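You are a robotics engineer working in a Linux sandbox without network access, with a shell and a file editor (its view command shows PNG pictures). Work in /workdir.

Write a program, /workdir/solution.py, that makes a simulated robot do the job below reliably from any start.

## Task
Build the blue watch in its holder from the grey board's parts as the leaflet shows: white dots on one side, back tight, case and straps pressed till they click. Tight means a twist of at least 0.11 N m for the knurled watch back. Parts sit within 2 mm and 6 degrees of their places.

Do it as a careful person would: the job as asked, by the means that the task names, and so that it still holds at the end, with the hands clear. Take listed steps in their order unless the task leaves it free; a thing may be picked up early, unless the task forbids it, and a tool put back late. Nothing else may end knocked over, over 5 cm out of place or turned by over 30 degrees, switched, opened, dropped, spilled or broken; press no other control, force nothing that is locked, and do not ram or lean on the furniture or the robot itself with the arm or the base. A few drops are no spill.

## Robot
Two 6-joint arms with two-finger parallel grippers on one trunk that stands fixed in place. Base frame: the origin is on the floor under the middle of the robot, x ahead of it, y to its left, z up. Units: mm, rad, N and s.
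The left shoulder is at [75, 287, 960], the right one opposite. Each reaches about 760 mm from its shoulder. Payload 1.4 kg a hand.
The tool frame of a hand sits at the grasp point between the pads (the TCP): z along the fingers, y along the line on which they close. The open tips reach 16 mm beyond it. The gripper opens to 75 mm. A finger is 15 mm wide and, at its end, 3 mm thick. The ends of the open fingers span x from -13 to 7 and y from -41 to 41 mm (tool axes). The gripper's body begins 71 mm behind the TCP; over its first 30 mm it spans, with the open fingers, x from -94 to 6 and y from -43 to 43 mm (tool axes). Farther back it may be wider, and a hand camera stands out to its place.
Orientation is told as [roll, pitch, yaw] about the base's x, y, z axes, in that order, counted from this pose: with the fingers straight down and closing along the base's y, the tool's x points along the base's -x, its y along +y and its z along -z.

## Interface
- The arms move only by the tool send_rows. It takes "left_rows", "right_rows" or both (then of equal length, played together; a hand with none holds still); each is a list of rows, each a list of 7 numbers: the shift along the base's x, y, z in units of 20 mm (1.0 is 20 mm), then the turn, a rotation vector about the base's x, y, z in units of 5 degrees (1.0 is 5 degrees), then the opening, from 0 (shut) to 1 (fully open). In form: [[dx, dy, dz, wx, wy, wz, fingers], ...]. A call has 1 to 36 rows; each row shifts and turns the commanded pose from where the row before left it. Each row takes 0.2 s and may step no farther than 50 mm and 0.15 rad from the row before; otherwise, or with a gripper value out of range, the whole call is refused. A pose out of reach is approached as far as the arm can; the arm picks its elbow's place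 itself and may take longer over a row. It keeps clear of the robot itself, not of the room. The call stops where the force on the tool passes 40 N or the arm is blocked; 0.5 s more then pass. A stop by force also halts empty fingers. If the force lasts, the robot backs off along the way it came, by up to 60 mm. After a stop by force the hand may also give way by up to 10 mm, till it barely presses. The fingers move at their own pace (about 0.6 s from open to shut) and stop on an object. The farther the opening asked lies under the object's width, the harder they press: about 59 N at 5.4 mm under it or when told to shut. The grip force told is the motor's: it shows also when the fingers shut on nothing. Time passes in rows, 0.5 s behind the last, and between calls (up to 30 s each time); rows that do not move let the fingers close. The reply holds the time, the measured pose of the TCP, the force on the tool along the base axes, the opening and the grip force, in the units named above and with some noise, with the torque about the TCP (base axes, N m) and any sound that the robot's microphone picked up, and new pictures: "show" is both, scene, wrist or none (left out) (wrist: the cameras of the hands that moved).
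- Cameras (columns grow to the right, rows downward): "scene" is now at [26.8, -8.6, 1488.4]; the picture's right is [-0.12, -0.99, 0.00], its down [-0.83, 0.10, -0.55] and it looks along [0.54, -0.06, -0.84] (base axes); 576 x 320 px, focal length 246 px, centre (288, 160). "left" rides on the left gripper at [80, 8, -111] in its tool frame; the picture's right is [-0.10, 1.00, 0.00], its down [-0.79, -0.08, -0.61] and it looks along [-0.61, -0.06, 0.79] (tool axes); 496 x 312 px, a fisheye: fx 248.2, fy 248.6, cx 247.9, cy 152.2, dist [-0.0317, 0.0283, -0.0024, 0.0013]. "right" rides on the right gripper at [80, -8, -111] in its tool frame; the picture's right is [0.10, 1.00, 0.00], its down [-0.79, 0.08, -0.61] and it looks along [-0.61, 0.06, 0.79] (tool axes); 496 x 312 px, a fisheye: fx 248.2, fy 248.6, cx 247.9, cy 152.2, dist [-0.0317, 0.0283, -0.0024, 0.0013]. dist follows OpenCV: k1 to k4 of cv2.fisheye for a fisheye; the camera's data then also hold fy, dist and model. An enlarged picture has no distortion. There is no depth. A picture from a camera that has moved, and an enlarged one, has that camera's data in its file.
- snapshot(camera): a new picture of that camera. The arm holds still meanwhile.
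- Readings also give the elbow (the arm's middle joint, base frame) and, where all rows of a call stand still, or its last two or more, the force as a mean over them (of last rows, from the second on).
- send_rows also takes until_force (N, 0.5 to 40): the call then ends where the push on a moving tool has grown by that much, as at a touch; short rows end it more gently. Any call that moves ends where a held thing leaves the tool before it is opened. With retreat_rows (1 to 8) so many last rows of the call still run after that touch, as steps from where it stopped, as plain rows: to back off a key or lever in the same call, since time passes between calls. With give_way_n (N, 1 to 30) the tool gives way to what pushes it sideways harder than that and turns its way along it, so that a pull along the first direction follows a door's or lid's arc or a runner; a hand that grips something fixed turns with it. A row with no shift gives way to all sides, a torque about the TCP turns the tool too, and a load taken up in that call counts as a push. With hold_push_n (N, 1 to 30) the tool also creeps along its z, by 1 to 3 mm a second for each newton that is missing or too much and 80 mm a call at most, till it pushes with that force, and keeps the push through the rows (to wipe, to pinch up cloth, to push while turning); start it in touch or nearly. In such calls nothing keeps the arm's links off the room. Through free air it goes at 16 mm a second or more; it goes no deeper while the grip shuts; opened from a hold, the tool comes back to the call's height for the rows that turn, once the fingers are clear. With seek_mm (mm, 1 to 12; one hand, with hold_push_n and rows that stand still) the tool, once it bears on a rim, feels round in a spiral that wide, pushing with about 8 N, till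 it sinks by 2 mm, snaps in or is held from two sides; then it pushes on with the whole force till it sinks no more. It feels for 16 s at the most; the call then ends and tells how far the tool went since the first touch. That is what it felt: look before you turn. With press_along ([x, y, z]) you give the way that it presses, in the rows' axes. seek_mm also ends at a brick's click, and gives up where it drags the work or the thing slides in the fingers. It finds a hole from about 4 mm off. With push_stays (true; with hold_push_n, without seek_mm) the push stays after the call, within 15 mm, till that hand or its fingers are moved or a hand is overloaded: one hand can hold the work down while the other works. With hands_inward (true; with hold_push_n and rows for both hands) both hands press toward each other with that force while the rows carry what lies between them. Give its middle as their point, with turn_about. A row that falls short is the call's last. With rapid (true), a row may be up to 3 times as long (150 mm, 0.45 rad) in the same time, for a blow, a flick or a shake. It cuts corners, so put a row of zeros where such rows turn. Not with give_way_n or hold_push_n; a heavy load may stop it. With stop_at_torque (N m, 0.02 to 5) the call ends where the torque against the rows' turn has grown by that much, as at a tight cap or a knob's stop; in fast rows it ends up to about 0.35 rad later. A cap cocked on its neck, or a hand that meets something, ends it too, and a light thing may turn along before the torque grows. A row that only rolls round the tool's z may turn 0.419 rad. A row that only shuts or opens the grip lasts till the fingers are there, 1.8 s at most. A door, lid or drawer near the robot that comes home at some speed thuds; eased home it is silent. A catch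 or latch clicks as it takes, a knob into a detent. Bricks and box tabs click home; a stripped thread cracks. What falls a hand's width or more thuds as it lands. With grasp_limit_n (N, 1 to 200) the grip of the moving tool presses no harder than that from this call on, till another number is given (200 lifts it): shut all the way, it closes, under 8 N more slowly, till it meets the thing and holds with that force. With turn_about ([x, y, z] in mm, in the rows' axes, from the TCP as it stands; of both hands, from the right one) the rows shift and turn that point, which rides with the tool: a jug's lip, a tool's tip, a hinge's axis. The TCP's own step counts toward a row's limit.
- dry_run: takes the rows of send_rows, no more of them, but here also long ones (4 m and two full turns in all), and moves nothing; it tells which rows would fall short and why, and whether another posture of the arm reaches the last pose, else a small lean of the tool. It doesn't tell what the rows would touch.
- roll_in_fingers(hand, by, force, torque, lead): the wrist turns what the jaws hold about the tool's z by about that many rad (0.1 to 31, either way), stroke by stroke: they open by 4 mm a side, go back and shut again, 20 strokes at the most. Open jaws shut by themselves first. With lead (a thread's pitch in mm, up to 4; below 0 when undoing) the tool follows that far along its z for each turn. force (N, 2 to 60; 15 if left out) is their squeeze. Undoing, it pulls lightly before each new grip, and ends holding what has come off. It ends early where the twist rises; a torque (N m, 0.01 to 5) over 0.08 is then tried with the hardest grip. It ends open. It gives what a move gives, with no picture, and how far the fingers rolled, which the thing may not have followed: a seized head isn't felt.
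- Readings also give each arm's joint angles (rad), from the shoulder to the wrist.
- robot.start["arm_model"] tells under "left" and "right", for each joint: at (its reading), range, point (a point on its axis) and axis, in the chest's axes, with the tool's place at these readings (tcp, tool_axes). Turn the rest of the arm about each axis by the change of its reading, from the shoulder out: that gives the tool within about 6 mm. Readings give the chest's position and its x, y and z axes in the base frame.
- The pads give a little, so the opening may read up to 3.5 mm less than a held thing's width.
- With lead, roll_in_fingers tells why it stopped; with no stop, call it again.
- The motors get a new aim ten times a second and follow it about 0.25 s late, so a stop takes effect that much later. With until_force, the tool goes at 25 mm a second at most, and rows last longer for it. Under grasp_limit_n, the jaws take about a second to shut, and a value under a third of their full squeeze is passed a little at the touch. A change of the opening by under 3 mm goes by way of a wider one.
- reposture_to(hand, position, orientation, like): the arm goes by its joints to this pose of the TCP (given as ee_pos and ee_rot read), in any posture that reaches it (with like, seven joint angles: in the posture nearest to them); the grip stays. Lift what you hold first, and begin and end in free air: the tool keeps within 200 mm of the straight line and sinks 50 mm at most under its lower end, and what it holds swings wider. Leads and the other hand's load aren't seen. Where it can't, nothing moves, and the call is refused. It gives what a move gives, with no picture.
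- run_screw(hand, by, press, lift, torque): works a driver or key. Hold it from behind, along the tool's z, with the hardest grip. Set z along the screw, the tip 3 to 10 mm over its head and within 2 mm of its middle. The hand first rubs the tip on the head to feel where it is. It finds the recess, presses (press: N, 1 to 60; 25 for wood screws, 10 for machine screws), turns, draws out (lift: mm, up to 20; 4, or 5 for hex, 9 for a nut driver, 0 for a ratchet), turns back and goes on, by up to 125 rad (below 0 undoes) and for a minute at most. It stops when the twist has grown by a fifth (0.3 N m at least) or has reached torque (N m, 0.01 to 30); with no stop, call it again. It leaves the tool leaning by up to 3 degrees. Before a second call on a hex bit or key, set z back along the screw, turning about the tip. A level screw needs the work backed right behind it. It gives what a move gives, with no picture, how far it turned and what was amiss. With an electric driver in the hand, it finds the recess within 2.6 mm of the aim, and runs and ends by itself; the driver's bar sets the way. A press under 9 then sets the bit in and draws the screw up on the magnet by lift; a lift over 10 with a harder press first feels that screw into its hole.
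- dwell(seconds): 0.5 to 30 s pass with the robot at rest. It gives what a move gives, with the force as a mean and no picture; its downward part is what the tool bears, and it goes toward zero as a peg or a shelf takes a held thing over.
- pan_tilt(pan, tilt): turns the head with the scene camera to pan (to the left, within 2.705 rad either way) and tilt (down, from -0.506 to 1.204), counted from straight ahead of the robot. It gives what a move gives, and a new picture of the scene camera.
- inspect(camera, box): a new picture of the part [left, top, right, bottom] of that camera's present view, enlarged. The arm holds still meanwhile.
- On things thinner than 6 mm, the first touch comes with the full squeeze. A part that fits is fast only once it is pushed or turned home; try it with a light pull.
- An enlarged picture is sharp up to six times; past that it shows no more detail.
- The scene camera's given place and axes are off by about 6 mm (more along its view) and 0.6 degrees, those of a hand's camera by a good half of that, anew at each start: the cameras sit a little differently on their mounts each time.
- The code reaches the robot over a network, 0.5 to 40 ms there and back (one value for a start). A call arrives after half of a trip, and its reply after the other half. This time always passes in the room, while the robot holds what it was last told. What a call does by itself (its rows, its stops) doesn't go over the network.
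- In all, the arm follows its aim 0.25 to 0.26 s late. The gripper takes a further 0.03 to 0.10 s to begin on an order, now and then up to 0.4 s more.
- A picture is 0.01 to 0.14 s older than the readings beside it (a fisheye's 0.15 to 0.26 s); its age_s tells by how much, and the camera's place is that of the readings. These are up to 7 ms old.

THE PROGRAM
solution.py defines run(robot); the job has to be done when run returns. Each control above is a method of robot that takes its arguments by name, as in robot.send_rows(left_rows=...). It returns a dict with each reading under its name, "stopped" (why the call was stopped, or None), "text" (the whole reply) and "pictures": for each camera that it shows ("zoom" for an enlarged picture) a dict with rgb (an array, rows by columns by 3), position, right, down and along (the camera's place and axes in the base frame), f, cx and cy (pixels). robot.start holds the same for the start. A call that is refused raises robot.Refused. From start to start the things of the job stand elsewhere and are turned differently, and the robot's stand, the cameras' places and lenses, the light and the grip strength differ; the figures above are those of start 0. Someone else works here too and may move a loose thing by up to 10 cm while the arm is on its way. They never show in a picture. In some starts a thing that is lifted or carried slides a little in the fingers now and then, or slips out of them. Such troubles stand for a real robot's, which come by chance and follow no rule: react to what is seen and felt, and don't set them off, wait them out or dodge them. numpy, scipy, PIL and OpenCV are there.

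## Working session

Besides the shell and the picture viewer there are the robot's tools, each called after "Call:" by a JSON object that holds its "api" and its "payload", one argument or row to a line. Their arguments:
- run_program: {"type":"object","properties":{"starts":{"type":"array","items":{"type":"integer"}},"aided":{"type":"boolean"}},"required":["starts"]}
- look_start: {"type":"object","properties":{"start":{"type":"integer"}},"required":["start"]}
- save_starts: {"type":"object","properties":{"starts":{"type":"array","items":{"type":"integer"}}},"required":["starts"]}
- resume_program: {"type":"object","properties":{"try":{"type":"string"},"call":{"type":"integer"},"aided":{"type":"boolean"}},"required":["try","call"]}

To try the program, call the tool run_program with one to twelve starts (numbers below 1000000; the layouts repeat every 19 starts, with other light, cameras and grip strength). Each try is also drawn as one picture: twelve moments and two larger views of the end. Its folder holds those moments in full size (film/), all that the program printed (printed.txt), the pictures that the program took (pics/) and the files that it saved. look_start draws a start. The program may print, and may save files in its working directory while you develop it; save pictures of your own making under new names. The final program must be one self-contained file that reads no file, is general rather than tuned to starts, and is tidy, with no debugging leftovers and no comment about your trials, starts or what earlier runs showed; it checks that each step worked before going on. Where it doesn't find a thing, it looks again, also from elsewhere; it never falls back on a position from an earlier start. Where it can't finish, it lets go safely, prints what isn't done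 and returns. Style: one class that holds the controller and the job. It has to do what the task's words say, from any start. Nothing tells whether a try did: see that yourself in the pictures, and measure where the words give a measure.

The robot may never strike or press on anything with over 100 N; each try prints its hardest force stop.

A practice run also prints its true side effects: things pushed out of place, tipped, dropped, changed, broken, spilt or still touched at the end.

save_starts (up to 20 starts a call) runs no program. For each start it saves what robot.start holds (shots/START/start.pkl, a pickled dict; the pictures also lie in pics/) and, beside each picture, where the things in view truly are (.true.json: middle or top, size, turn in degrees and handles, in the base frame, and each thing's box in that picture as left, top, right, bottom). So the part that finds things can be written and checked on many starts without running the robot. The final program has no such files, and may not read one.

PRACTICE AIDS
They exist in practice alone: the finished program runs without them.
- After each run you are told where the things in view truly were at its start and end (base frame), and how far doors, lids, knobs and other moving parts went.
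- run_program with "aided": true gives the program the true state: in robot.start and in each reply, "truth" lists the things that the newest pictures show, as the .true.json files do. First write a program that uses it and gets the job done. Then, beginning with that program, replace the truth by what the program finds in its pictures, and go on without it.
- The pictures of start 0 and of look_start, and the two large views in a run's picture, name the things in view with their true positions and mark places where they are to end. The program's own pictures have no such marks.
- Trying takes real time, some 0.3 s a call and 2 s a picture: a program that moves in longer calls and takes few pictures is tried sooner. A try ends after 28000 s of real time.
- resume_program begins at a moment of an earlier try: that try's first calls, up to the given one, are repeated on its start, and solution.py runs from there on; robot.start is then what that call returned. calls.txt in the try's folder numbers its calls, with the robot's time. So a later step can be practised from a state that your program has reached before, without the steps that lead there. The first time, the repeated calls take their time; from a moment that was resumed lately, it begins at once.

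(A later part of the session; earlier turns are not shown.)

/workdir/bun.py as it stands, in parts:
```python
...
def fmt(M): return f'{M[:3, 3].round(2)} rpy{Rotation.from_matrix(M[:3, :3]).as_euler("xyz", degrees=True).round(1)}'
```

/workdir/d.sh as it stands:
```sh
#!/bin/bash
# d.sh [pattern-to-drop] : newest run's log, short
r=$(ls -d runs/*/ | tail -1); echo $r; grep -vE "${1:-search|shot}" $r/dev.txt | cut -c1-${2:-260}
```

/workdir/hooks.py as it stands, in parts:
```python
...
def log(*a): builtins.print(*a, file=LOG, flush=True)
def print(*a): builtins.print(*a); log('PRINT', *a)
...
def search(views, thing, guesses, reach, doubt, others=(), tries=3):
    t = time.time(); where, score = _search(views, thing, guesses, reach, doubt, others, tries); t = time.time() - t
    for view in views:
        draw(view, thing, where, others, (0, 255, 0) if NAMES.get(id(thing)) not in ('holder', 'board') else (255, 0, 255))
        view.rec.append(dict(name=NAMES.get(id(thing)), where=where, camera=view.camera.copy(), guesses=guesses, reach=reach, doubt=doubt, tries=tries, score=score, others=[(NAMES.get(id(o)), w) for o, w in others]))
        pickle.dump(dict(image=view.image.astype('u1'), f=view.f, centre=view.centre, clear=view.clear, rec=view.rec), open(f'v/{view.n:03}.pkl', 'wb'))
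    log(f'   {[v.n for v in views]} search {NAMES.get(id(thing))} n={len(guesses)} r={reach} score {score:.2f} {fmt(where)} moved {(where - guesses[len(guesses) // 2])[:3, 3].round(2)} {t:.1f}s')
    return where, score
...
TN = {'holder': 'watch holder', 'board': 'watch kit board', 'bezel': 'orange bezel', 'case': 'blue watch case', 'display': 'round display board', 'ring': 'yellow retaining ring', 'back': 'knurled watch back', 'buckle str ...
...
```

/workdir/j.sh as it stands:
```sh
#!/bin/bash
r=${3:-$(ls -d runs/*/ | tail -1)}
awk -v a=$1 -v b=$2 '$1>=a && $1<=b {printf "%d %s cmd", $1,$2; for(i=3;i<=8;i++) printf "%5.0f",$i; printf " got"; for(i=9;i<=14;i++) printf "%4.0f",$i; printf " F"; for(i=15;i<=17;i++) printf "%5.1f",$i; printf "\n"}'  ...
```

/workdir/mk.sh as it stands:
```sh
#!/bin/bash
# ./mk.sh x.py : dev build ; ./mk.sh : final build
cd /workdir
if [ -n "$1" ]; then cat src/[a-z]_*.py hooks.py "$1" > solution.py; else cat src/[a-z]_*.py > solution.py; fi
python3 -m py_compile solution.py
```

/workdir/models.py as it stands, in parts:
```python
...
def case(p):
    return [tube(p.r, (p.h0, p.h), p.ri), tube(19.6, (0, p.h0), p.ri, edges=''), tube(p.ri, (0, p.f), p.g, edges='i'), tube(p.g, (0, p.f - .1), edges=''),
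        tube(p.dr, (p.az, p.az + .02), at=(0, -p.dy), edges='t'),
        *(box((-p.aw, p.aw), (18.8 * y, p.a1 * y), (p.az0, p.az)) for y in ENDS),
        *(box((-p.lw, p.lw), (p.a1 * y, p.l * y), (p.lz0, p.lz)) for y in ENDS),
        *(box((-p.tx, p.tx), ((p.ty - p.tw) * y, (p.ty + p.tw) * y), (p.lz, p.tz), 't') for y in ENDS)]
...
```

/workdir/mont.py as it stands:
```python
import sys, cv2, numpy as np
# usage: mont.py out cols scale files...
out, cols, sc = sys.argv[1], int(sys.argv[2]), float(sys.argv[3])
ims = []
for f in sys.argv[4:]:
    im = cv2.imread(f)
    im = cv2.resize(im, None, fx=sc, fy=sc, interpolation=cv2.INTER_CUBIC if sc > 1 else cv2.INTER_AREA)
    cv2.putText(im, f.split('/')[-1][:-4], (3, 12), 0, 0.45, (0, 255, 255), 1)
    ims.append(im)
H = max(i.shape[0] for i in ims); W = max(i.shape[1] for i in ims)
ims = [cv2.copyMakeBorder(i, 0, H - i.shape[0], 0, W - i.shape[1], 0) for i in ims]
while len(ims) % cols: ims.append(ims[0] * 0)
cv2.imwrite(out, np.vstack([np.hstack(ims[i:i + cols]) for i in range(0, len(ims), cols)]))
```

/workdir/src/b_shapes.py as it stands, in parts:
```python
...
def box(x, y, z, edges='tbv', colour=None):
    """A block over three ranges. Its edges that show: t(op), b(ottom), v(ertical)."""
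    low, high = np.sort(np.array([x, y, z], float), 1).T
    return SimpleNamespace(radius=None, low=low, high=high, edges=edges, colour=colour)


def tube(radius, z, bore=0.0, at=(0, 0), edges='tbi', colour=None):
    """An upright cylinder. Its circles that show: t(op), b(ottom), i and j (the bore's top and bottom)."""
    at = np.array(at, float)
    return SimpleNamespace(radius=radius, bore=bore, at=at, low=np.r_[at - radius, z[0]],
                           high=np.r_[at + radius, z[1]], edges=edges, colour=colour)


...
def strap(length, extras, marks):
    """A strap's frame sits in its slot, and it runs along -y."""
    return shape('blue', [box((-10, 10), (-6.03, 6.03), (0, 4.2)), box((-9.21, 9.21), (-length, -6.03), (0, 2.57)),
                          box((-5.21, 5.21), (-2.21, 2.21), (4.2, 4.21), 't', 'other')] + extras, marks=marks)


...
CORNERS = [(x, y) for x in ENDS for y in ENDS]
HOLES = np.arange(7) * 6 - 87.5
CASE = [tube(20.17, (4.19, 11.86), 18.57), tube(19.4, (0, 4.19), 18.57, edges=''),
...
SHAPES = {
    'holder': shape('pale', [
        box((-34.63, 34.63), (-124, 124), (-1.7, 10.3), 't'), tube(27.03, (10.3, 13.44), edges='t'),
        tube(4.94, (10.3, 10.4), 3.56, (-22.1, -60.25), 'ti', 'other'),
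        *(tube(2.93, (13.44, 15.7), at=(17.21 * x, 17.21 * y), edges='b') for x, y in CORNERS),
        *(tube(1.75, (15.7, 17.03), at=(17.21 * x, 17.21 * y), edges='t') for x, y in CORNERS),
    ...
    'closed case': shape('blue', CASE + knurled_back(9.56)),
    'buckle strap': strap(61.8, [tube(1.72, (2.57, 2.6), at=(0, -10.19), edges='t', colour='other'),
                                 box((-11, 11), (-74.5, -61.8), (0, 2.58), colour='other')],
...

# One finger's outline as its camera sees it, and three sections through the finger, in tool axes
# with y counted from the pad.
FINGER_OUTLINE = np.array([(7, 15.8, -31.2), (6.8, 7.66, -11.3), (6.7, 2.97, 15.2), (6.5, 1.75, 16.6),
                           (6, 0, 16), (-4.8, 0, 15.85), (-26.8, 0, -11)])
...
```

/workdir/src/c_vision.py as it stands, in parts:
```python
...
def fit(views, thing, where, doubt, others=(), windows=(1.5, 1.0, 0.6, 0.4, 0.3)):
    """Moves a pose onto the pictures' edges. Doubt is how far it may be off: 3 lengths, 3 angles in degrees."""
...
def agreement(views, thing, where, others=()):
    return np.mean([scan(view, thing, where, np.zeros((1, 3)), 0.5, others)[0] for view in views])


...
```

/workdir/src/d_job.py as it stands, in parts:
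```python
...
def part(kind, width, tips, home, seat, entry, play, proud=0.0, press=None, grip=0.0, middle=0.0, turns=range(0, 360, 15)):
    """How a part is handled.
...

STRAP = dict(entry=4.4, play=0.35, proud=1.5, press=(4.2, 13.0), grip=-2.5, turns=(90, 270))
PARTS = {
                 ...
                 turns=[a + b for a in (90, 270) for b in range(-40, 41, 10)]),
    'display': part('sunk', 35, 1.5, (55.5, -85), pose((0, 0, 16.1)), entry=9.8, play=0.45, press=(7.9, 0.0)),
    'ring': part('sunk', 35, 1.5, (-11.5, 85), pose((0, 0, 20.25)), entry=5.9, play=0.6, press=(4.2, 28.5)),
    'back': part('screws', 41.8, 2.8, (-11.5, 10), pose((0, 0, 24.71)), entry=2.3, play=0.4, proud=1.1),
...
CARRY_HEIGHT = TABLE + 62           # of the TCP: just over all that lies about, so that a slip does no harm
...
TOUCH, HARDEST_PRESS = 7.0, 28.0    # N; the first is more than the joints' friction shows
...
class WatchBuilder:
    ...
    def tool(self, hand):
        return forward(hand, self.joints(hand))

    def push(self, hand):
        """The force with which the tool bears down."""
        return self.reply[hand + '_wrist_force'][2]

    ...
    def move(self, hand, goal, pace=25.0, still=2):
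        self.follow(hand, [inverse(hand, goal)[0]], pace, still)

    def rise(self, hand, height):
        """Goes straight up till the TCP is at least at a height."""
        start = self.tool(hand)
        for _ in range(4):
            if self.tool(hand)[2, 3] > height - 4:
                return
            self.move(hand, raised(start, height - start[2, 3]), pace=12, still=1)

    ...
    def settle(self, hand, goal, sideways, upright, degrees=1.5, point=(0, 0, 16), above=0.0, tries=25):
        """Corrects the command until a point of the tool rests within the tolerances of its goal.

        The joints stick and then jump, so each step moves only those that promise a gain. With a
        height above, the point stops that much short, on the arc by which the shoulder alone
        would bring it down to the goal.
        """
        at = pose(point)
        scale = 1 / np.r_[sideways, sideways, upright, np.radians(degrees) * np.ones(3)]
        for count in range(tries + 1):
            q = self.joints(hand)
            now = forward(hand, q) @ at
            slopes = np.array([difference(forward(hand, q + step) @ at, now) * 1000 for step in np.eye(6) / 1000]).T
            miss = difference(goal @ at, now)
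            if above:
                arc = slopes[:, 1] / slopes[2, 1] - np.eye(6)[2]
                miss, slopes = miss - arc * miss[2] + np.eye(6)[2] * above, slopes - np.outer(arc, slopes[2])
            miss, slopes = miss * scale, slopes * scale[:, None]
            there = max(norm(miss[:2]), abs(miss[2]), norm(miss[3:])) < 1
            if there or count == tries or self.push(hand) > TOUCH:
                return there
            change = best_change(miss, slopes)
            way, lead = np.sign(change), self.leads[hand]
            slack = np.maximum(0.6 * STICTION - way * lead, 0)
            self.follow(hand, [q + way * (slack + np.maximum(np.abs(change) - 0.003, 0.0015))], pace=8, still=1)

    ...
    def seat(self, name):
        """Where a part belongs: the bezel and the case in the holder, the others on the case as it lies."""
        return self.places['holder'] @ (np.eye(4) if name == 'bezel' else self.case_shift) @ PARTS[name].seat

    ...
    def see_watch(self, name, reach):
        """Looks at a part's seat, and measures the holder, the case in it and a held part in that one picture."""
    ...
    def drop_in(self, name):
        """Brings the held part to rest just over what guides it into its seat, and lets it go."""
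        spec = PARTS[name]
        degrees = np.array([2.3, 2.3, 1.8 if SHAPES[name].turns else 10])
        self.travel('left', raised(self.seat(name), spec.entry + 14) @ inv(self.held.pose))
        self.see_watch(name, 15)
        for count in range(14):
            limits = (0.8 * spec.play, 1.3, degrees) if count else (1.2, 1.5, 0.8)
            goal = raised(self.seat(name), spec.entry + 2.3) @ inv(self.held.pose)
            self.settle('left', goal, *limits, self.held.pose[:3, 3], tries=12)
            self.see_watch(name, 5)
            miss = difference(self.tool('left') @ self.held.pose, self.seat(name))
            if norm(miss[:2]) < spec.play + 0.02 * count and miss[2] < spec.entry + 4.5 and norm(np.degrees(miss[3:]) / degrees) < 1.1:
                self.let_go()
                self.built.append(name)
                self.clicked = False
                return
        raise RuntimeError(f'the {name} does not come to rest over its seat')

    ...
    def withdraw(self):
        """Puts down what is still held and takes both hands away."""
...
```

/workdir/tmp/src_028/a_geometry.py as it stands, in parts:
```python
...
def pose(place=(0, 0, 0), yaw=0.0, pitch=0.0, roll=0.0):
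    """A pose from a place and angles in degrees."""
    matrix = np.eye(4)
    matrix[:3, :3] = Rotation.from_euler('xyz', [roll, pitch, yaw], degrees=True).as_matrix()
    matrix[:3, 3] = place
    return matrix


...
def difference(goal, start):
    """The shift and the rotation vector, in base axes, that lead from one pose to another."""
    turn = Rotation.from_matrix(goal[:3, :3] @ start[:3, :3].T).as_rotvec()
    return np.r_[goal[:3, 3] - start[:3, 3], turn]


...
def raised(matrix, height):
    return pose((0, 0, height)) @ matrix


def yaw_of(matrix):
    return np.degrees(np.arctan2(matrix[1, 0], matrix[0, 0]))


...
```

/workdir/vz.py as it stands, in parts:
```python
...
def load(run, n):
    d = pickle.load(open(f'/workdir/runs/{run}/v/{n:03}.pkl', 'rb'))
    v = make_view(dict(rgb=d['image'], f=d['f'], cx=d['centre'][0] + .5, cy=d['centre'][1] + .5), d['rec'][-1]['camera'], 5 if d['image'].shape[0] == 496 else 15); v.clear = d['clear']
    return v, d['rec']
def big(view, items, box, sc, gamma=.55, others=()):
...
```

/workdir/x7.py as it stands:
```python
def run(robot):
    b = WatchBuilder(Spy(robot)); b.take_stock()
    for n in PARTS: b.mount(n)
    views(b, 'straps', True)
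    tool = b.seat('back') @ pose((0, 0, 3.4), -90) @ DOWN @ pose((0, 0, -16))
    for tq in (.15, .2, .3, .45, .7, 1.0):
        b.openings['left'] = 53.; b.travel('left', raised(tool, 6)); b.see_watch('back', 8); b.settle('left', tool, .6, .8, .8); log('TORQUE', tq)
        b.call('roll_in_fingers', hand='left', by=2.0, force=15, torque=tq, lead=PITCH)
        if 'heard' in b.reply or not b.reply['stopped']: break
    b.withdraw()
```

```bash
cd /workdir && python3 - <<'E'
s=open('src/b_shapes.py').read()
def rep(a,b):
    global s
    assert s.count(a)==1,(s.count(a),a)
    s=s.replace(a,b)
rep('''[box((-10, 10), (-6.03, 6.03), (0, 4.2)), box((-9.21, 9.21), (-length, -6.03), (0, 2.57)),
                          box((-5.21, 5.21), (-2.21, 2.21), (4.2, 4.21), 't', 'other')]''','''[box((-9.95, 9.95), (-5.85, 6.05), (0, 4.4)), box((-9.34, 9.34), (-length, -6.6), (0, 3), 't'),
                          box((-5.22, 5.22), (-2.2, 2.2), (4.4, 4.41), 't', 'other')]''')
rep("np.arange(7) * 6 - 87.5","np.arange(7) * 7 - 85.95")
a=s.index("    'buckle strap': strap(");b=s.index("}\n\n# One finger")
s=s[:a]+'''    'buckle strap': strap(61.53, [tube(1.95, (3, 3.02), at=(0, -10.07), edges='t', colour='other'),
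                                  box((-11.02, 11.02), (-74.26, -61.53), (0, 3.05), 't', 'other')],
                          [(0.15, 'pale', (0, -10.07, 3)), (-0.3, 'blue', (0, -70, 3))]),
    'holed strap': strap(99.64, [tube(1.21, (3, 3.02), at=(0, y), edges='t', colour='other') for y in HOLES],
                         [(0.08, 'dark', (0, y, 3)) for y in HOLES] + [(0.2, 'dark', (0, 0, 4.4))]),
'''+s[b:]
open('src/b_shapes.py','w').write(s)
E
cat > t7.py <<'E'
from bun import *
run='030_start2'
for n in (66,67,68,69,70,71,72,81,82,83,84,85,86,90):
    v,rec=load(run,n); r=[r for r in rec if 'strap' in r['name']][-1]; v.camera=r['camera']
    oth=[(SHAPES[a],b) for a,b in r['others']]
    w=r['where']
    for k in range(3): w,sc=search([v],SHAPES[r['name']],[w],2.5,(2,)*6,oth,1)
    print(n,r['name'],fmt(r['where']),round(r['score'],2),'->',fmt(w),round(sc,2),(w-r['where'])[:3,3].round(2))
E
python3 t7.py
```

```text
66 buckle strap [340.11 114.99 784.08] rpy[ 1.6  0.9 -1.1] 2.01 -> [340.02 114.04 781.99] rpy[ 0.7  0.6 -1.1] 2.03 [-0.09 -0.95 -2.09]
67 buckle strap [340.68 114.83 779.81] rpy[-0.2  0.5 -1.2] 1.84 -> [340.48 113.62 777.5 ] rpy[-1.1  0.2 -1. ] 1.87 [-0.21 -1.22 -2.3 ]
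68 buckle strap [409.88 124.79 826.59] rpy[0.5 0.9 0.6] 1.75 -> [409.82 123.58 824.41] rpy[-0.2  0.8  0.5] 1.82 [-0.06 -1.21 -2.18]
69 buckle strap [410.09 127.66 808.18] rpy[1.5 0.  0.5] 1.79 -> [410.17 127.18 807.31] rpy[1.2 0.5 0.5] 1.78 [ 0.08 -0.48 -0.87]
70 buckle strap [410.12 125.89 807.67] rpy[ 0.8  0.7 -0.5] 1.79 -> [410.16 125.33 806.67] rpy[ 0.5  0.9 -0.5] 1.73 [ 0.04 -0.56 -1.01]
71 buckle strap [410.58 125.02 808.96] rpy[0.4 0.4 0.7] 1.71 -> [410.61 124.36 807.84] rpy[-0.   0.7  0.8] 1.76 [ 0.03 -0.66 -1.12]
72 buckle strap [410.29 125.22 808.96] rpy[0.3 0.8 0.7] 1.72 -> [410.34 124.63 807.94] rpy[0.  0.7 0.7] 1.73 [ 0.05 -0.59 -1.03]
81 holed strap [343.6  186.47 785.14] rpy[-0.3  0.5 -0.8] 2.13 -> [343.55 186.79 784.37] rpy[ 0.6  2.1 -0.7] 2.57 [-0.06  0.32 -0.76]
82 holed strap [344.62 187.75 778.97] rpy[-0.2  0.  -0.8] 2.17 -> [344.57 188.28 777.96] rpy[ 0.3  2.1 -0.7] 2.56 [-0.05  0.53 -1.  ]
83 holed strap [409.12 191.46 827.65] rpy[  -0.5    0.4 -179.9] 1.97 -> [409.03 190.15 825.6 ] rpy[  -0.7    0.9 -179.9] 1.98 [-0.1  -1.31 -2.04]
84 holed strap [409.84 190.66 809.7 ] rpy[  0.1  -0.1 179.6] 2.02 -> [409.67 189.19 807.42] rpy[ -0.5   0.5 179.5] 1.95 [-0.17 -1.47 -2.28]
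85 holed strap [410.09 190.41 809.78] rpy[  0.2  -0.2 179.6] 1.97 -> [409.92 188.86 807.41] rpy[ -0.5   0.3 179.6] 1.91 [-0.17 -1.55 -2.38]
86 holed strap [409.94 190.36 809.72] rpy[  0.4   0.  179.8] 1.99 -> [409.77 188.77 807.29] rpy[ -0.4   0.4 179.8] 1.92 [-0.17 -1.59 -2.43]
90 holed strap [410.47 189.94 809.58] rpy[   1.3   -0.7 -179.9] 2.01 -> [410.28 188.25 807.12] rpy[   0.4   -0.5 -180. ] 1.93 [-0.19 -1.68 -2.46]
```

```bash
cd /workdir && cat > t7.py <<'E'
from bun import *
run='030_start2'; ims=[]
for n in range(34,44):
    v,rec=load(run,n); r=[r for r in rec if r['name']=='holder'][-1]; v.camera=inv(r['where'])@r['camera']
    d=[r for r in rec if r['name']=='display'][-1]; D=v.camera@inv(d['camera'])@d['where']
    oth=[(SHAPES['display'],D),(SHAPES['bezel'],pose((0,0,13.44)))]
    w=pose((.42,-.2,15.15)); out=''
    for k in range(3): w=fit([v],SHAPES['case'],pose((*w[:2,3],15.15),yaw_of(w)),(.7,.7,.2,.15,.15,1),oth); out+=fmt(w)+' '
    print(n,out,round(agreement([v],SHAPES['case'],w,oth),2))
    if n in (34,35,37,41): ims.append(big(v,[(SHAPES['case'],w)],(150,80,340,330),3,gamma=.5,others=oth))
cv2.imwrite('/tmp/m.png', np.vstack([np.hstack(ims[:2]),np.hstack(ims[2:])])[:, :, ::-1])
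E
python3 t7.py
```

```text
34 [ 0.02 -0.24 15.19] rpy[0. 0. 0.] [ 0.02 -0.24 15.19] rpy[0. 0. 0.] [ 0.02 -0.24 15.18] rpy[0. 0. 0.]  1.49
35 [-0.14 -0.2  15.19] rpy[-0.  -0.  -0.2] [-0.15 -0.2  15.19] rpy[-0.   0.  -0.2] [-0.15 -0.2  15.19] rpy[-0.   0.  -0.2]  1.56
36 [ 0.3  -0.09 15.14] rpy[ 0.   0.  -0.1] [ 0.3  -0.09 15.14] rpy[ 0.   0.  -0.1] [ 0.3  -0.09 15.14] rpy[ 0.   0.  -0.1]  1.45
37 [ 0.41 -0.38 15.12] rpy[0. 0. 0.] [ 0.41 -0.38 15.11] rpy[0. 0. 0.] [ 0.41 -0.38 15.11] rpy[0. 0. 0.]  1.48
38 [ 0.26 -0.5  15.15] rpy[0.  0.  0.4] [ 0.26 -0.51 15.14] rpy[0.  0.  0.4] [ 0.26 -0.51 15.14] rpy[0.  0.  0.4]  1.48
39 [ 0.14 -0.55 15.16] rpy[0.  0.  0.6] [ 0.14 -0.56 15.15] rpy[0.  0.  0.6] [ 0.14 -0.56 15.15] rpy[0.  0.  0.6]  1.47
40 [ 0.15 -0.55 15.15] rpy[0.  0.  0.6] [ 0.15 -0.56 15.14] rpy[0.  0.  0.6] [ 0.15 -0.56 15.14] rpy[0.  0.  0.6]  1.48
41 [-0.03 -0.75 15.14] rpy[0. 0. 1.] [-0.02 -0.76 15.13] rpy[0. 0. 1.] [-0.02 -0.76 15.13] rpy[0. 0. 1.]  1.48
42 [ 0.41 -0.14 15.2 ] rpy[-0.1 -0.1 -0.1] [ 0.41 -0.14 15.21] rpy[-0.1 -0.1 -0.1] [ 0.41 -0.14 15.2 ] rpy[-0.1 -0.1 -0.1]  1.89
43 [ 0.43 -0.27 15.11] rpy[0.1 0.  0.1] [ 0.43 -0.27 15.11] rpy[0.1 0.  0.1] [ 0.43 -0.27 15.11] rpy[0.1 0.  0.1]  1.68
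```

View /tmp/m.png

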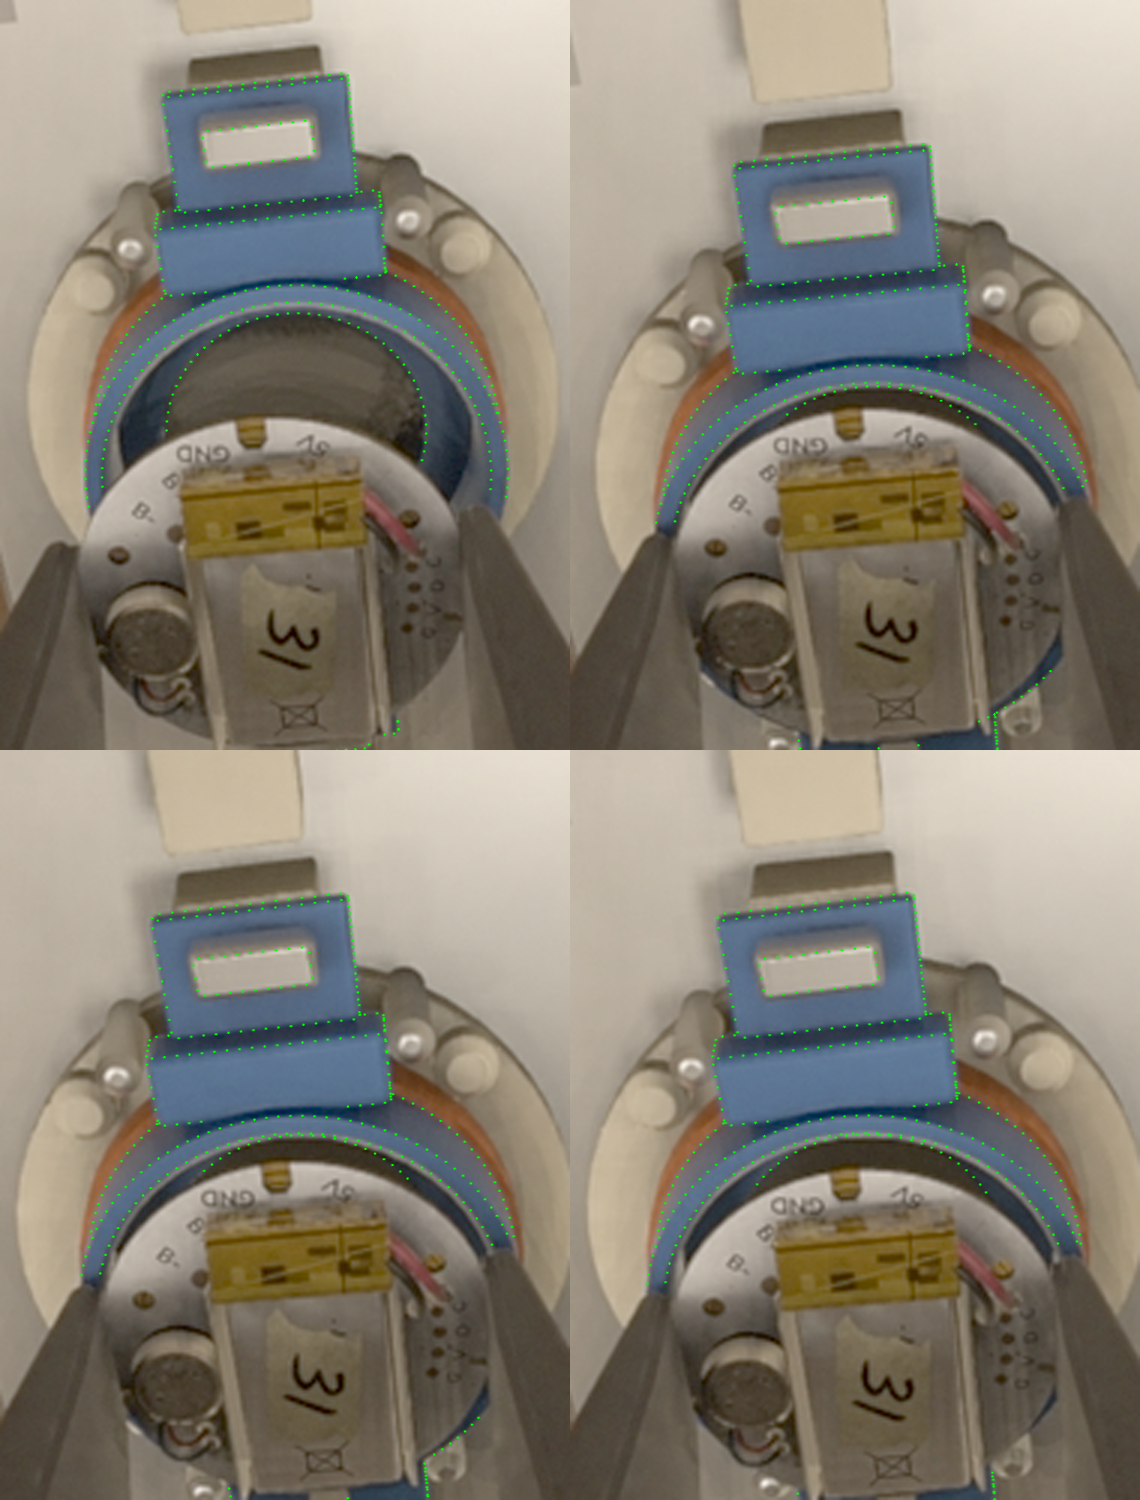

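```bash
cd /workdir && grep -H "mount" runs/0{2[4-9],3*}*/dev.txt | cut -c1-150; grep -H "held \[" runs/0{28,29,30}*/dev.txt | cut -c1-110
```

```text
runs/026_start2/dev.txt:  offsets [-0.45  1.05 -0.66  0.64  2.17  0.07] mount [  77.34    9.84 -105.97]
runs/026_start2/dev.txt:  offsets [ 1.15 -3.23  3.4  -4.07  0.2   1.32] mount [  83.04   -9.58 -105.39]
runs/027_start2/dev.txt:  offsets [-0.39  1.06 -0.72  0.75  2.2   0.04] mount [  77.35    9.84 -105.95]
runs/027_start2/dev.txt:  offsets [ 1.09 -3.11  3.12 -3.76  0.28  1.34] mount [  83.12   -9.6  -105.52]
runs/028_start2/dev.txt:  offsets [-0.41  1.08 -0.71  0.72  2.22 -0.01] mount [  77.35    9.84 -105.99]
runs/028_start2/dev.txt:  offsets [ 1.08 -3.2   3.22 -3.86  0.31  1.35] mount [  82.89   -9.6  -105.25]
runs/029_start2/dev.txt:  offsets [-0.82  0.65 -0.54  0.74  2.35  0.4 ] mount [  77.17    9.82 -105.66]
runs/029_start2/dev.txt:  offsets [ 1.08 -3.11  3.14 -3.82  0.36  1.4 ] mount [  83.17   -9.62 -105.65]
runs/030_start2/dev.txt:  offsets [-0.77  0.85 -0.88  1.08  2.29  0.43] mount [  77.19    9.82 -105.71]
runs/030_start2/dev.txt:  offsets [ 1.   -3.12  3.26 -3.89  0.34  1.32] mount [  83.1    -9.6  -105.49]
runs/031_start1/dev.txt:  offsets [-1.99 -4.69  4.82 -4.33  1.32  5.87] mount [  78.85    6.93 -107.98]
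runs/031_start1/dev.txt:  offsets [-1.05  0.62 -0.89  2.2  -0.99  0.83] mount [  73.54   -5.74 -106.92]
runs/028_start2/dev.txt:  held [ 5.92  0.   16.9 ] rpy[-154.8    0.4   90. ] w 40.8 50.8 tool [506.73 -43.7  8
runs/028_start2/dev.txt:  held [ 5.77 -0.08 16.42] rpy[-156.    -0.    89.8] w 40.8 50.7 tool [410.23 162.27 8
runs/028_start2/dev.txt:  held [ 0.84  0.   22.66] rpy[179.5   0.3 -60. ] w 39.0 51.0 tool [ 483.26 -366.31  8
runs/028_start2/dev.txt:  held [ 0.07  0.   21.76] rpy[179.6   0.   90.2] w 39.0 50.8 tool [328.74  37.08 843.
runs/028_start2/dev.txt:  held [-0.19 -0.04 21.78] rpy[179.7   0.1  90.4] w 39.0 50.9 tool [410.78 160.71 821.
runs/028_start2/dev.txt:  held [ 0.05  0.   16.82] rpy[179.6   0.3  90.1] w 33.6 50.9 tool [ 516.08 -202.01  8
runs/028_start2/dev.txt:  held [ 1.3   0.   17.77] rpy[-179.8   -0.4   89.7] w 33.7 51.0 tool [332.04  33.58 8
runs/028_start2/dev.txt:  held [ 1.45  0.06 17.21] rpy[-178.6   -0.3   89.7] w 33.7 50.7 tool [410.53 159.58 8
runs/028_start2/dev.txt:  held [-0.03  0.   16.41] rpy[179.7  -0.2  90. ] w 33.6 50.4 tool [440.42 -43.39 844.
runs/028_start2/dev.txt:  held [-0.19 -0.1  17.19] rpy[-180.    -0.7   90. ] w 33.6 50.6 tool [410.57 160.38 8
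runs/028_start2/dev.txt:  held [ 6.25  0.   18.02] rpy[-155.2    0.8   90. ] w 40.5 51.0 tool [ 435.72 -117.25
runs/028_start2/dev.txt:  held [ 1.64 -0.15 16.63] rpy[-154.9   -0.    89.6] w 40.5 51.0 tool [410.97 166.1  8
runs/028_start2/dev.txt:  held [-31.75   0.    18.78] rpy[175.5  -0.3 -89.9] w 17.8 51.1 tool [ 443.95 -198.13
runs/028_start2/dev.txt:  held [ 3.45  0.   16.57] rpy[-179.8    0.1   89.8] w 19.0 50.8 tool [334.98 111.42 8
runs/029_start2/dev.txt:  held [ 6.75  0.   16.36] rpy[-154.6    0.4   90. ] w 41.0 50.6 tool [503.5  -47.55 8
runs/029_start2/dev.txt:  held [ 1.01  0.   22.58] rpy[-179.7    0.3  -50.1] w 38.7 51.3 tool [ 482.45 -366.47
runs/029_start2/dev.txt:  held [ 0.87  0.   22.36] rpy[-179.9    0.4   90. ] w 38.9 51.0 tool [334.66  55.86 8
runs/029_start2/dev.txt:  held [ 0.37  0.   17.49] rpy[179.2  -0.1  89.8] w 33.6 51.5 tool [ 518.13 -204.41  8
runs/029_start2/dev.txt:  held [ 0.92  0.   17.23] rpy[-179.8    0.1   89.8] w 33.6 51.1 tool [337.05  71.85 8
runs/030_start2/dev.txt:  held [ 5.92  0.   17.59] rpy[-155.     0.1   90. ] w 40.7 50.9 tool [503.99 -46.95 8
runs/030_start2/dev.txt:  held [ 1.22  0.   22.78] rpy[-179.6    0.2  -50.1] w 39.0 50.9 tool [ 482.89 -366.83
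runs/030_start2/dev.txt:  held [ 0.4   0.   23.12] rpy[179.8   0.5  90.4] w 39.1 50.7 tool [333.49  58.73 842.
runs/030_start2/dev.txt:  held [ 0.79  0.   18.29] rpy[179.4   0.   90.1] w 33.2 50.4 tool [ 517.76 -205.32  8
runs/030_start2/dev.txt:  held [ 0.93  0.   16.56] rpy[-179.9    0.5   90.3] w 33.6 51.1 tool [337.69  75.07 8
runs/030_start2/dev.txt:  held [ 0.8   0.   16.94] rpy[179.5  -0.   90. ] w 33.6 51.2 tool [438.85 -42.98 846.
runs/030_start2/dev.txt:  held [ 6.71  0.   19.18] rpy[-154.4   -0.3   90. ] w 40.5 50.7 tool [ 436.75 -119.51
runs/030_start2/dev.txt:  held [-31.26   0.    20.53] rpy[175.6  -0.1 -90.2] w 17.8 51.2 tool [ 445.23 -196.63
runs/030_start2/dev.txt:  held [ 3.51  0.   16.78] rpy[179.6   0.   90. ] w 19.0 50.7 tool [341.61 111.14 843.
runs/030_start2/dev.txt:  held [-36.41   0.    33.02] rpy[159.9  -0.  -90.1] w 17.7 51.0 tool [ 391.96 -154.53
runs/030_start2/dev.txt:  held [-2.54  0.   17.18] rpy[179.3   0.5 -90.1] w 18.7 51.3 tool [345.65 184.81 841.
```

```bash
cd /workdir && python3 - <<'E'
s=open('src/d_job.py').read()
def rep(a,b):
    global s
    assert s.count(a)==1,(s.count(a),a)
    s=s.replace(a,b)
rep("entry=9.8","entry=10.6")
rep("part('sunk', 35, 1.5, (-11.5, 85), pose((0, 0, 20.25)), entry=5.9","part('sunk', 35, 2.0, (-11.5, 85), pose((0, 0, 20.25)), entry=6.3")
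rep("entry=4.4, play=0.35, proud=1.5, press=(4.2, 13.0)","entry=4.7, play=0.35, proud=1.4, press=(4.4, 13.0)")
rep('''        self.see_watch(name, 15)
        for count in range(14):
            limits = (0.8 * spec.play, 1.3, degrees) if count else (1.2, 1.5, 0.8)
            goal = raised(self.seat(name), spec.entry + 2.3) @ inv(self.held.pose)
            self.settle('left', goal, *limits, self.held.pose[:3, 3], tries=12)
            self.see_watch(name, 5)
            miss = difference(self.tool('left') @ self.held.pose, self.seat(name))
            if norm(miss[:2]) < spec.play + 0.02 * count and miss[2] < spec.entry + 4.5 and norm(np.degrees(miss[3:]) / degrees) < 1.1:''','''        self.see_watch(name, 15)
        height = spec.entry + 2.3
        for count in range(14):
            limits = (0.8 * spec.play, 1.3, degrees) if count else (1.2, 1.5, 0.8)
            goal = raised(self.seat(name), height) @ inv(self.held.pose)
            if not self.settle('left', goal, *limits, self.held.pose[:3, 3], tries=12):
                height += 0.4
            self.see_watch(name, 5)
            miss = difference(self.tool('left') @ self.held.pose, self.seat(name))
            if norm(miss[:2]) < spec.play + 0.02 * count and miss[2] < height + 2.2 and norm(np.degrees(miss[3:]) / degrees) < 1.1:''')
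rep('''            if there or count == tries or self.push(hand) > TOUCH:
                return there
''','''            if there or count == tries:
                return there
            if self.push(hand) > TOUCH:
                self.move(hand, raised(self.tool(hand), self.push(hand)), still=1)
                return False
''')
open('src/d_job.py','w').write(s)
s=open('x7.py').read()
rep("log('TORQUE', tq)","log('TORQUE', tq, TRUTH.get(TN['back']), TRUTH.get(TN['case']))")
rep("    b.withdraw()","    b.rise('left', CARRY_HEIGHT); b.see_watch('back', 8); log('END', TRUTH.get(TN['back']), TRUTH.get(TN['case']))\n    b.withdraw()")
open('x7.py','w').write(s)
E
./mk.sh x7.py
```

```text
(no output)
```

Call:
{"api": "run_program", "payload": {
  "starts": [1],
  "aided": true
}}

```text
start 1: the program crashed; ended at 44 s after 21 calls; force stops 0; side effects: none; picture: runs/032_start1/film.png
truly, at the start (base frame, mm): orange bezel middle [510.0, -34.0, 797.0], turned -89.0 degrees; round display board middle [514.0, -204.0, 798.0], turned -89.0 degrees; yellow retaining ring middle [443.0, -36.0, 797.0], turned -89.0 degrees; blue watch case middle [405.0, -383.0, 786.0], turned -21.0 degrees; knurled watch back middle [445.0, -111.0, 798.0], turned -89.0 degrees; buckle strap middle [447.0, -195.0, 797.0], turned -89.0 degrees; holed strap middle [396.0, -149.0, 797.0], turned 91.0 degrees; watch holder middle [410.0, 160.0, 793.0], turned -90.0 degrees; watch kit board middle [457.0, -121.0, 787.0], turned -89.0 degrees; watch leaflet middle [592.0, 276.0, 913.0], turned -96.0 degrees
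truly, at the end (base frame, mm): orange bezel middle [510.0, -34.0, 797.0], turned -89.0 degrees; round display board middle [514.0, -204.0, 798.0], turned -89.0 degrees; yellow retaining ring middle [443.0, -36.0, 797.0], turned -89.0 degrees; blue watch case middle [405.0, -383.0, 786.0], turned -21.0 degrees; knurled watch back middle [445.0, -111.0, 798.0], turned -89.0 degrees; buckle strap middle [447.0, -195.0, 797.0], turned -89.0 degrees; holed strap middle [396.0, -149.0, 797.0], turned 91.0 degrees; watch kit board middle [457.0, -121.0, 787.0], turned -89.0 degrees; circuit board middle [640.0, -150.0, 790.0], turned -90.0 degrees; antistatic brush middle [669.0, -75.0, 786.0], turned 0.0 degrees; open watch head middle [640.0, -150.0, 789.0], turned -90.0 degrees; watch holder middle [410.0, 160.0, 793.0], turned -90.0 degrees; circuit board middle [635.0, -205.0, 790.0], turned -55.0 degrees; open watch head middle [635.0, -205.0, 789.0], turned -90.0 degrees; circuit board middle [725.0, -170.0, 787.0], turned -90.0 degrees; soldering mat middle [685.0, -225.0, 782.0], turned -90.0 degrees
truly, parts that move: test jig power switch slides from 0 (shut) to 12 (open) mm: 0 at the start, 0 to 0 on the way, 0 at the end; first part of the holed strap turns from -40 (shut) to 40 (open) degrees: 0.3 at the start, 0.3 to 0.3 on the way, 0.3 at the end
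Traceback (most recent call last):
  File "solution.py", line 1250, in run
    for n in PARTS: b.mount(n)
                    ~~~~~~~^^^
  File "solution.py", line 1108, in mount
    self.fetch(name)
    ~~~~~~~~~~^^^^^^
  File "solution.py", line 1018, in fetch
    self.take('left', name)
    ~~~~~~~~~^^^^^^^^^^^^^^
  File "solution.py", line 1214, in g
    r = f(self, *a, **k)
  File "solution.py", line 965, in take
    raise RuntimeError(f'the {hand} hand cannot get at the {name}')
RuntimeError: the left hand cannot get at the bezel
```

```bash
cd /workdir && ./d.sh "xxx" 170 | tail -22
```

```text
   [1] search leaflet n=13 r=(100, 200) score 1.44 [495.14 283.89 781.11] rpy[ -0.3 -56.3  -5.3] moved [-0.69 39.31 -0.85] 0.4s
calibrate left @call 4 t=7.6
   fingers [-1.65 -0.43 -0.01] 0.83
   [2] search holder n=25 r=40 score 1.75 [407.84 163.6  774.84] rpy[ -1.3  -2.7 176.5] moved [ 2.02  9.01 -7.12] 2.1s
  offsets [-1.88 -4.68  4.83 -4.41  1.23  6.05] mount [  78.84    6.93 -108.02]
calibrate right @call 10 t=23.5
   fingers [-5.94  2.77  3.12] 0.88
   [3] search board n=25 r=40 score 2.07 [ 458.13 -110.78  783.59] rpy[ 1.9 -1.3  1.9] moved [ 2.98 15.75  3.39] 1.1s
  offsets [-0.97  0.62 -0.79  2.05 -1.02  0.97] mount [  73.69   -5.75 -107.21]
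   [4] search bezel n=1 r=8 score 1.86 [507.46 -39.48 794.19] rpy[-0.  -0.   1.5] moved [-0.9   0.6  -0.02] 0.1s
   [4] search display n=1 r=8 score 1.78 [ 513.19 -209.77  794.22] rpy[-0.  -0.  -0.5] moved [0.31 0.25 0.02] 0.1s
   [4] search ring n=1 r=8 score 1.63 [442.25 -40.97 794.2 ] rpy[0.  0.  1.5] moved [ 0.87  0.9  -0.01] 0.1s
   [4] search back n=1 r=8 score 1.77 [ 442.79 -116.66  794.2 ] rpy[ 0.  -0.   1.5] moved [-0.59  0.18 -0.01] 0.1s
   [4] search buckle strap n=1 r=8 score 1.72 [ 444.41 -166.68  794.18] rpy[0.  0.  1.3] moved [ 0.19  0.16 -0.02] 0.1s
   [4] search holed strap n=1 r=8 score 1.95 [ 392.13 -107.95  794.25] rpy[-0.1  0.   1.7] moved [-0.51  0.24  0.04] 0.1s
spot case @call 16 t=33.5
   [5] search case n=36 r=(155, 290) score 1.63 [ 402.45 -389.63  783.21] rpy[-0.   0.  69.2] moved [ -42.7 -263.1   -0. ] 1.4s
  plan left 5.2
take left bezel @call 17 t=33.5
  plan left 5.2
   [6] search bezel n=5 r=25 score 1.57 [516.03 -53.53 811.97] rpy[3.7 2.4 1.6] moved [  8.57 -14.04  17.78] 0.5s
  plan left inf
```

```bash
cd /workdir && head -5 runs/032_start1/dev.txt; head -5 runs/031_start1/dev.txt; python3 mont.py /tmp/m.png 3 1.0 runs/032_start1/v/00{1,2,6}.jpg
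```

```text
survey @call 0 t=0.0
   [1] search holder n=60 r=(200, 400) score 1.72 [405.83 154.58 781.96] rpy[  -0.1    0.2 -179.4] moved [-114.17  154.58    0.26] 3.1s
   [1] search board n=60 r=(200, 400) score 1.93 [ 455.14 -126.53  780.21] rpy[-0.2 -0.1  1.5] moved [ -64.86 -126.53    0.21] 1.6s
   [1] search leaflet n=13 r=(100, 200) score 1.44 [495.14 283.89 781.11] rpy[ -0.3 -56.3  -5.3] moved [-0.69 39.31 -0.85] 0.4s
calibrate left @call 4 t=7.6
survey @call 0 t=0.0
   [1] search holder n=60 r=(200, 400) score 1.73 [405.82 154.84 781.91] rpy[ 0.1 -0.2  0.5] moved [-114.18  154.84    0.21] 5.8s
   [1] search board n=60 r=(200, 400) score 1.93 [ 455.08 -126.51  780.2 ] rpy[-0.2 -0.1  1.5] moved [ -64.92 -126.51    0.2 ] 2.9s
   [1] search leaflet n=13 r=(100, 200) score 1.46 [495.12 284.07 781.03] rpy[ -0.1 -56.2  -5.4] moved [-0.7  39.22 -0.88] 0.7s
calibrate left @call 4 t=7.6
```

View /tmp/m.png

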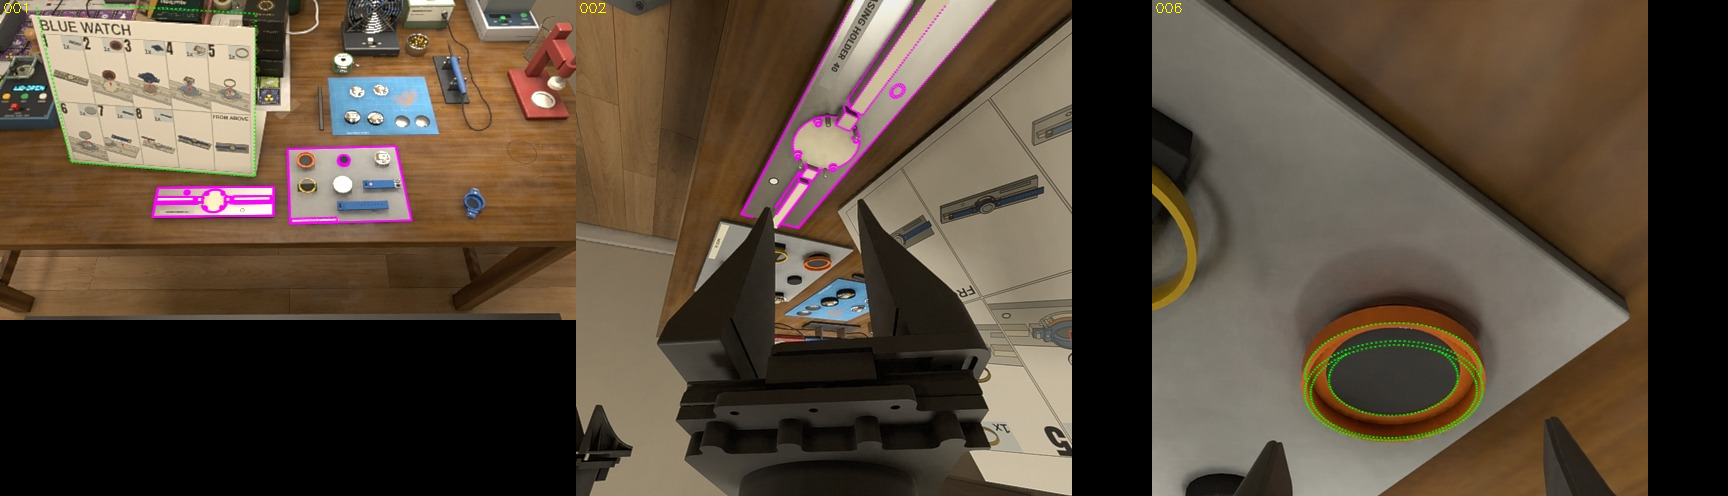

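```bash
cd /workdir && ls runs/031_start1/pics | head -70 | tr '\n' ' '; cat runs/031_start1/pics/$(ls runs/031_start1/pics | grep json | tail -1)
```

```text
(no output)
```

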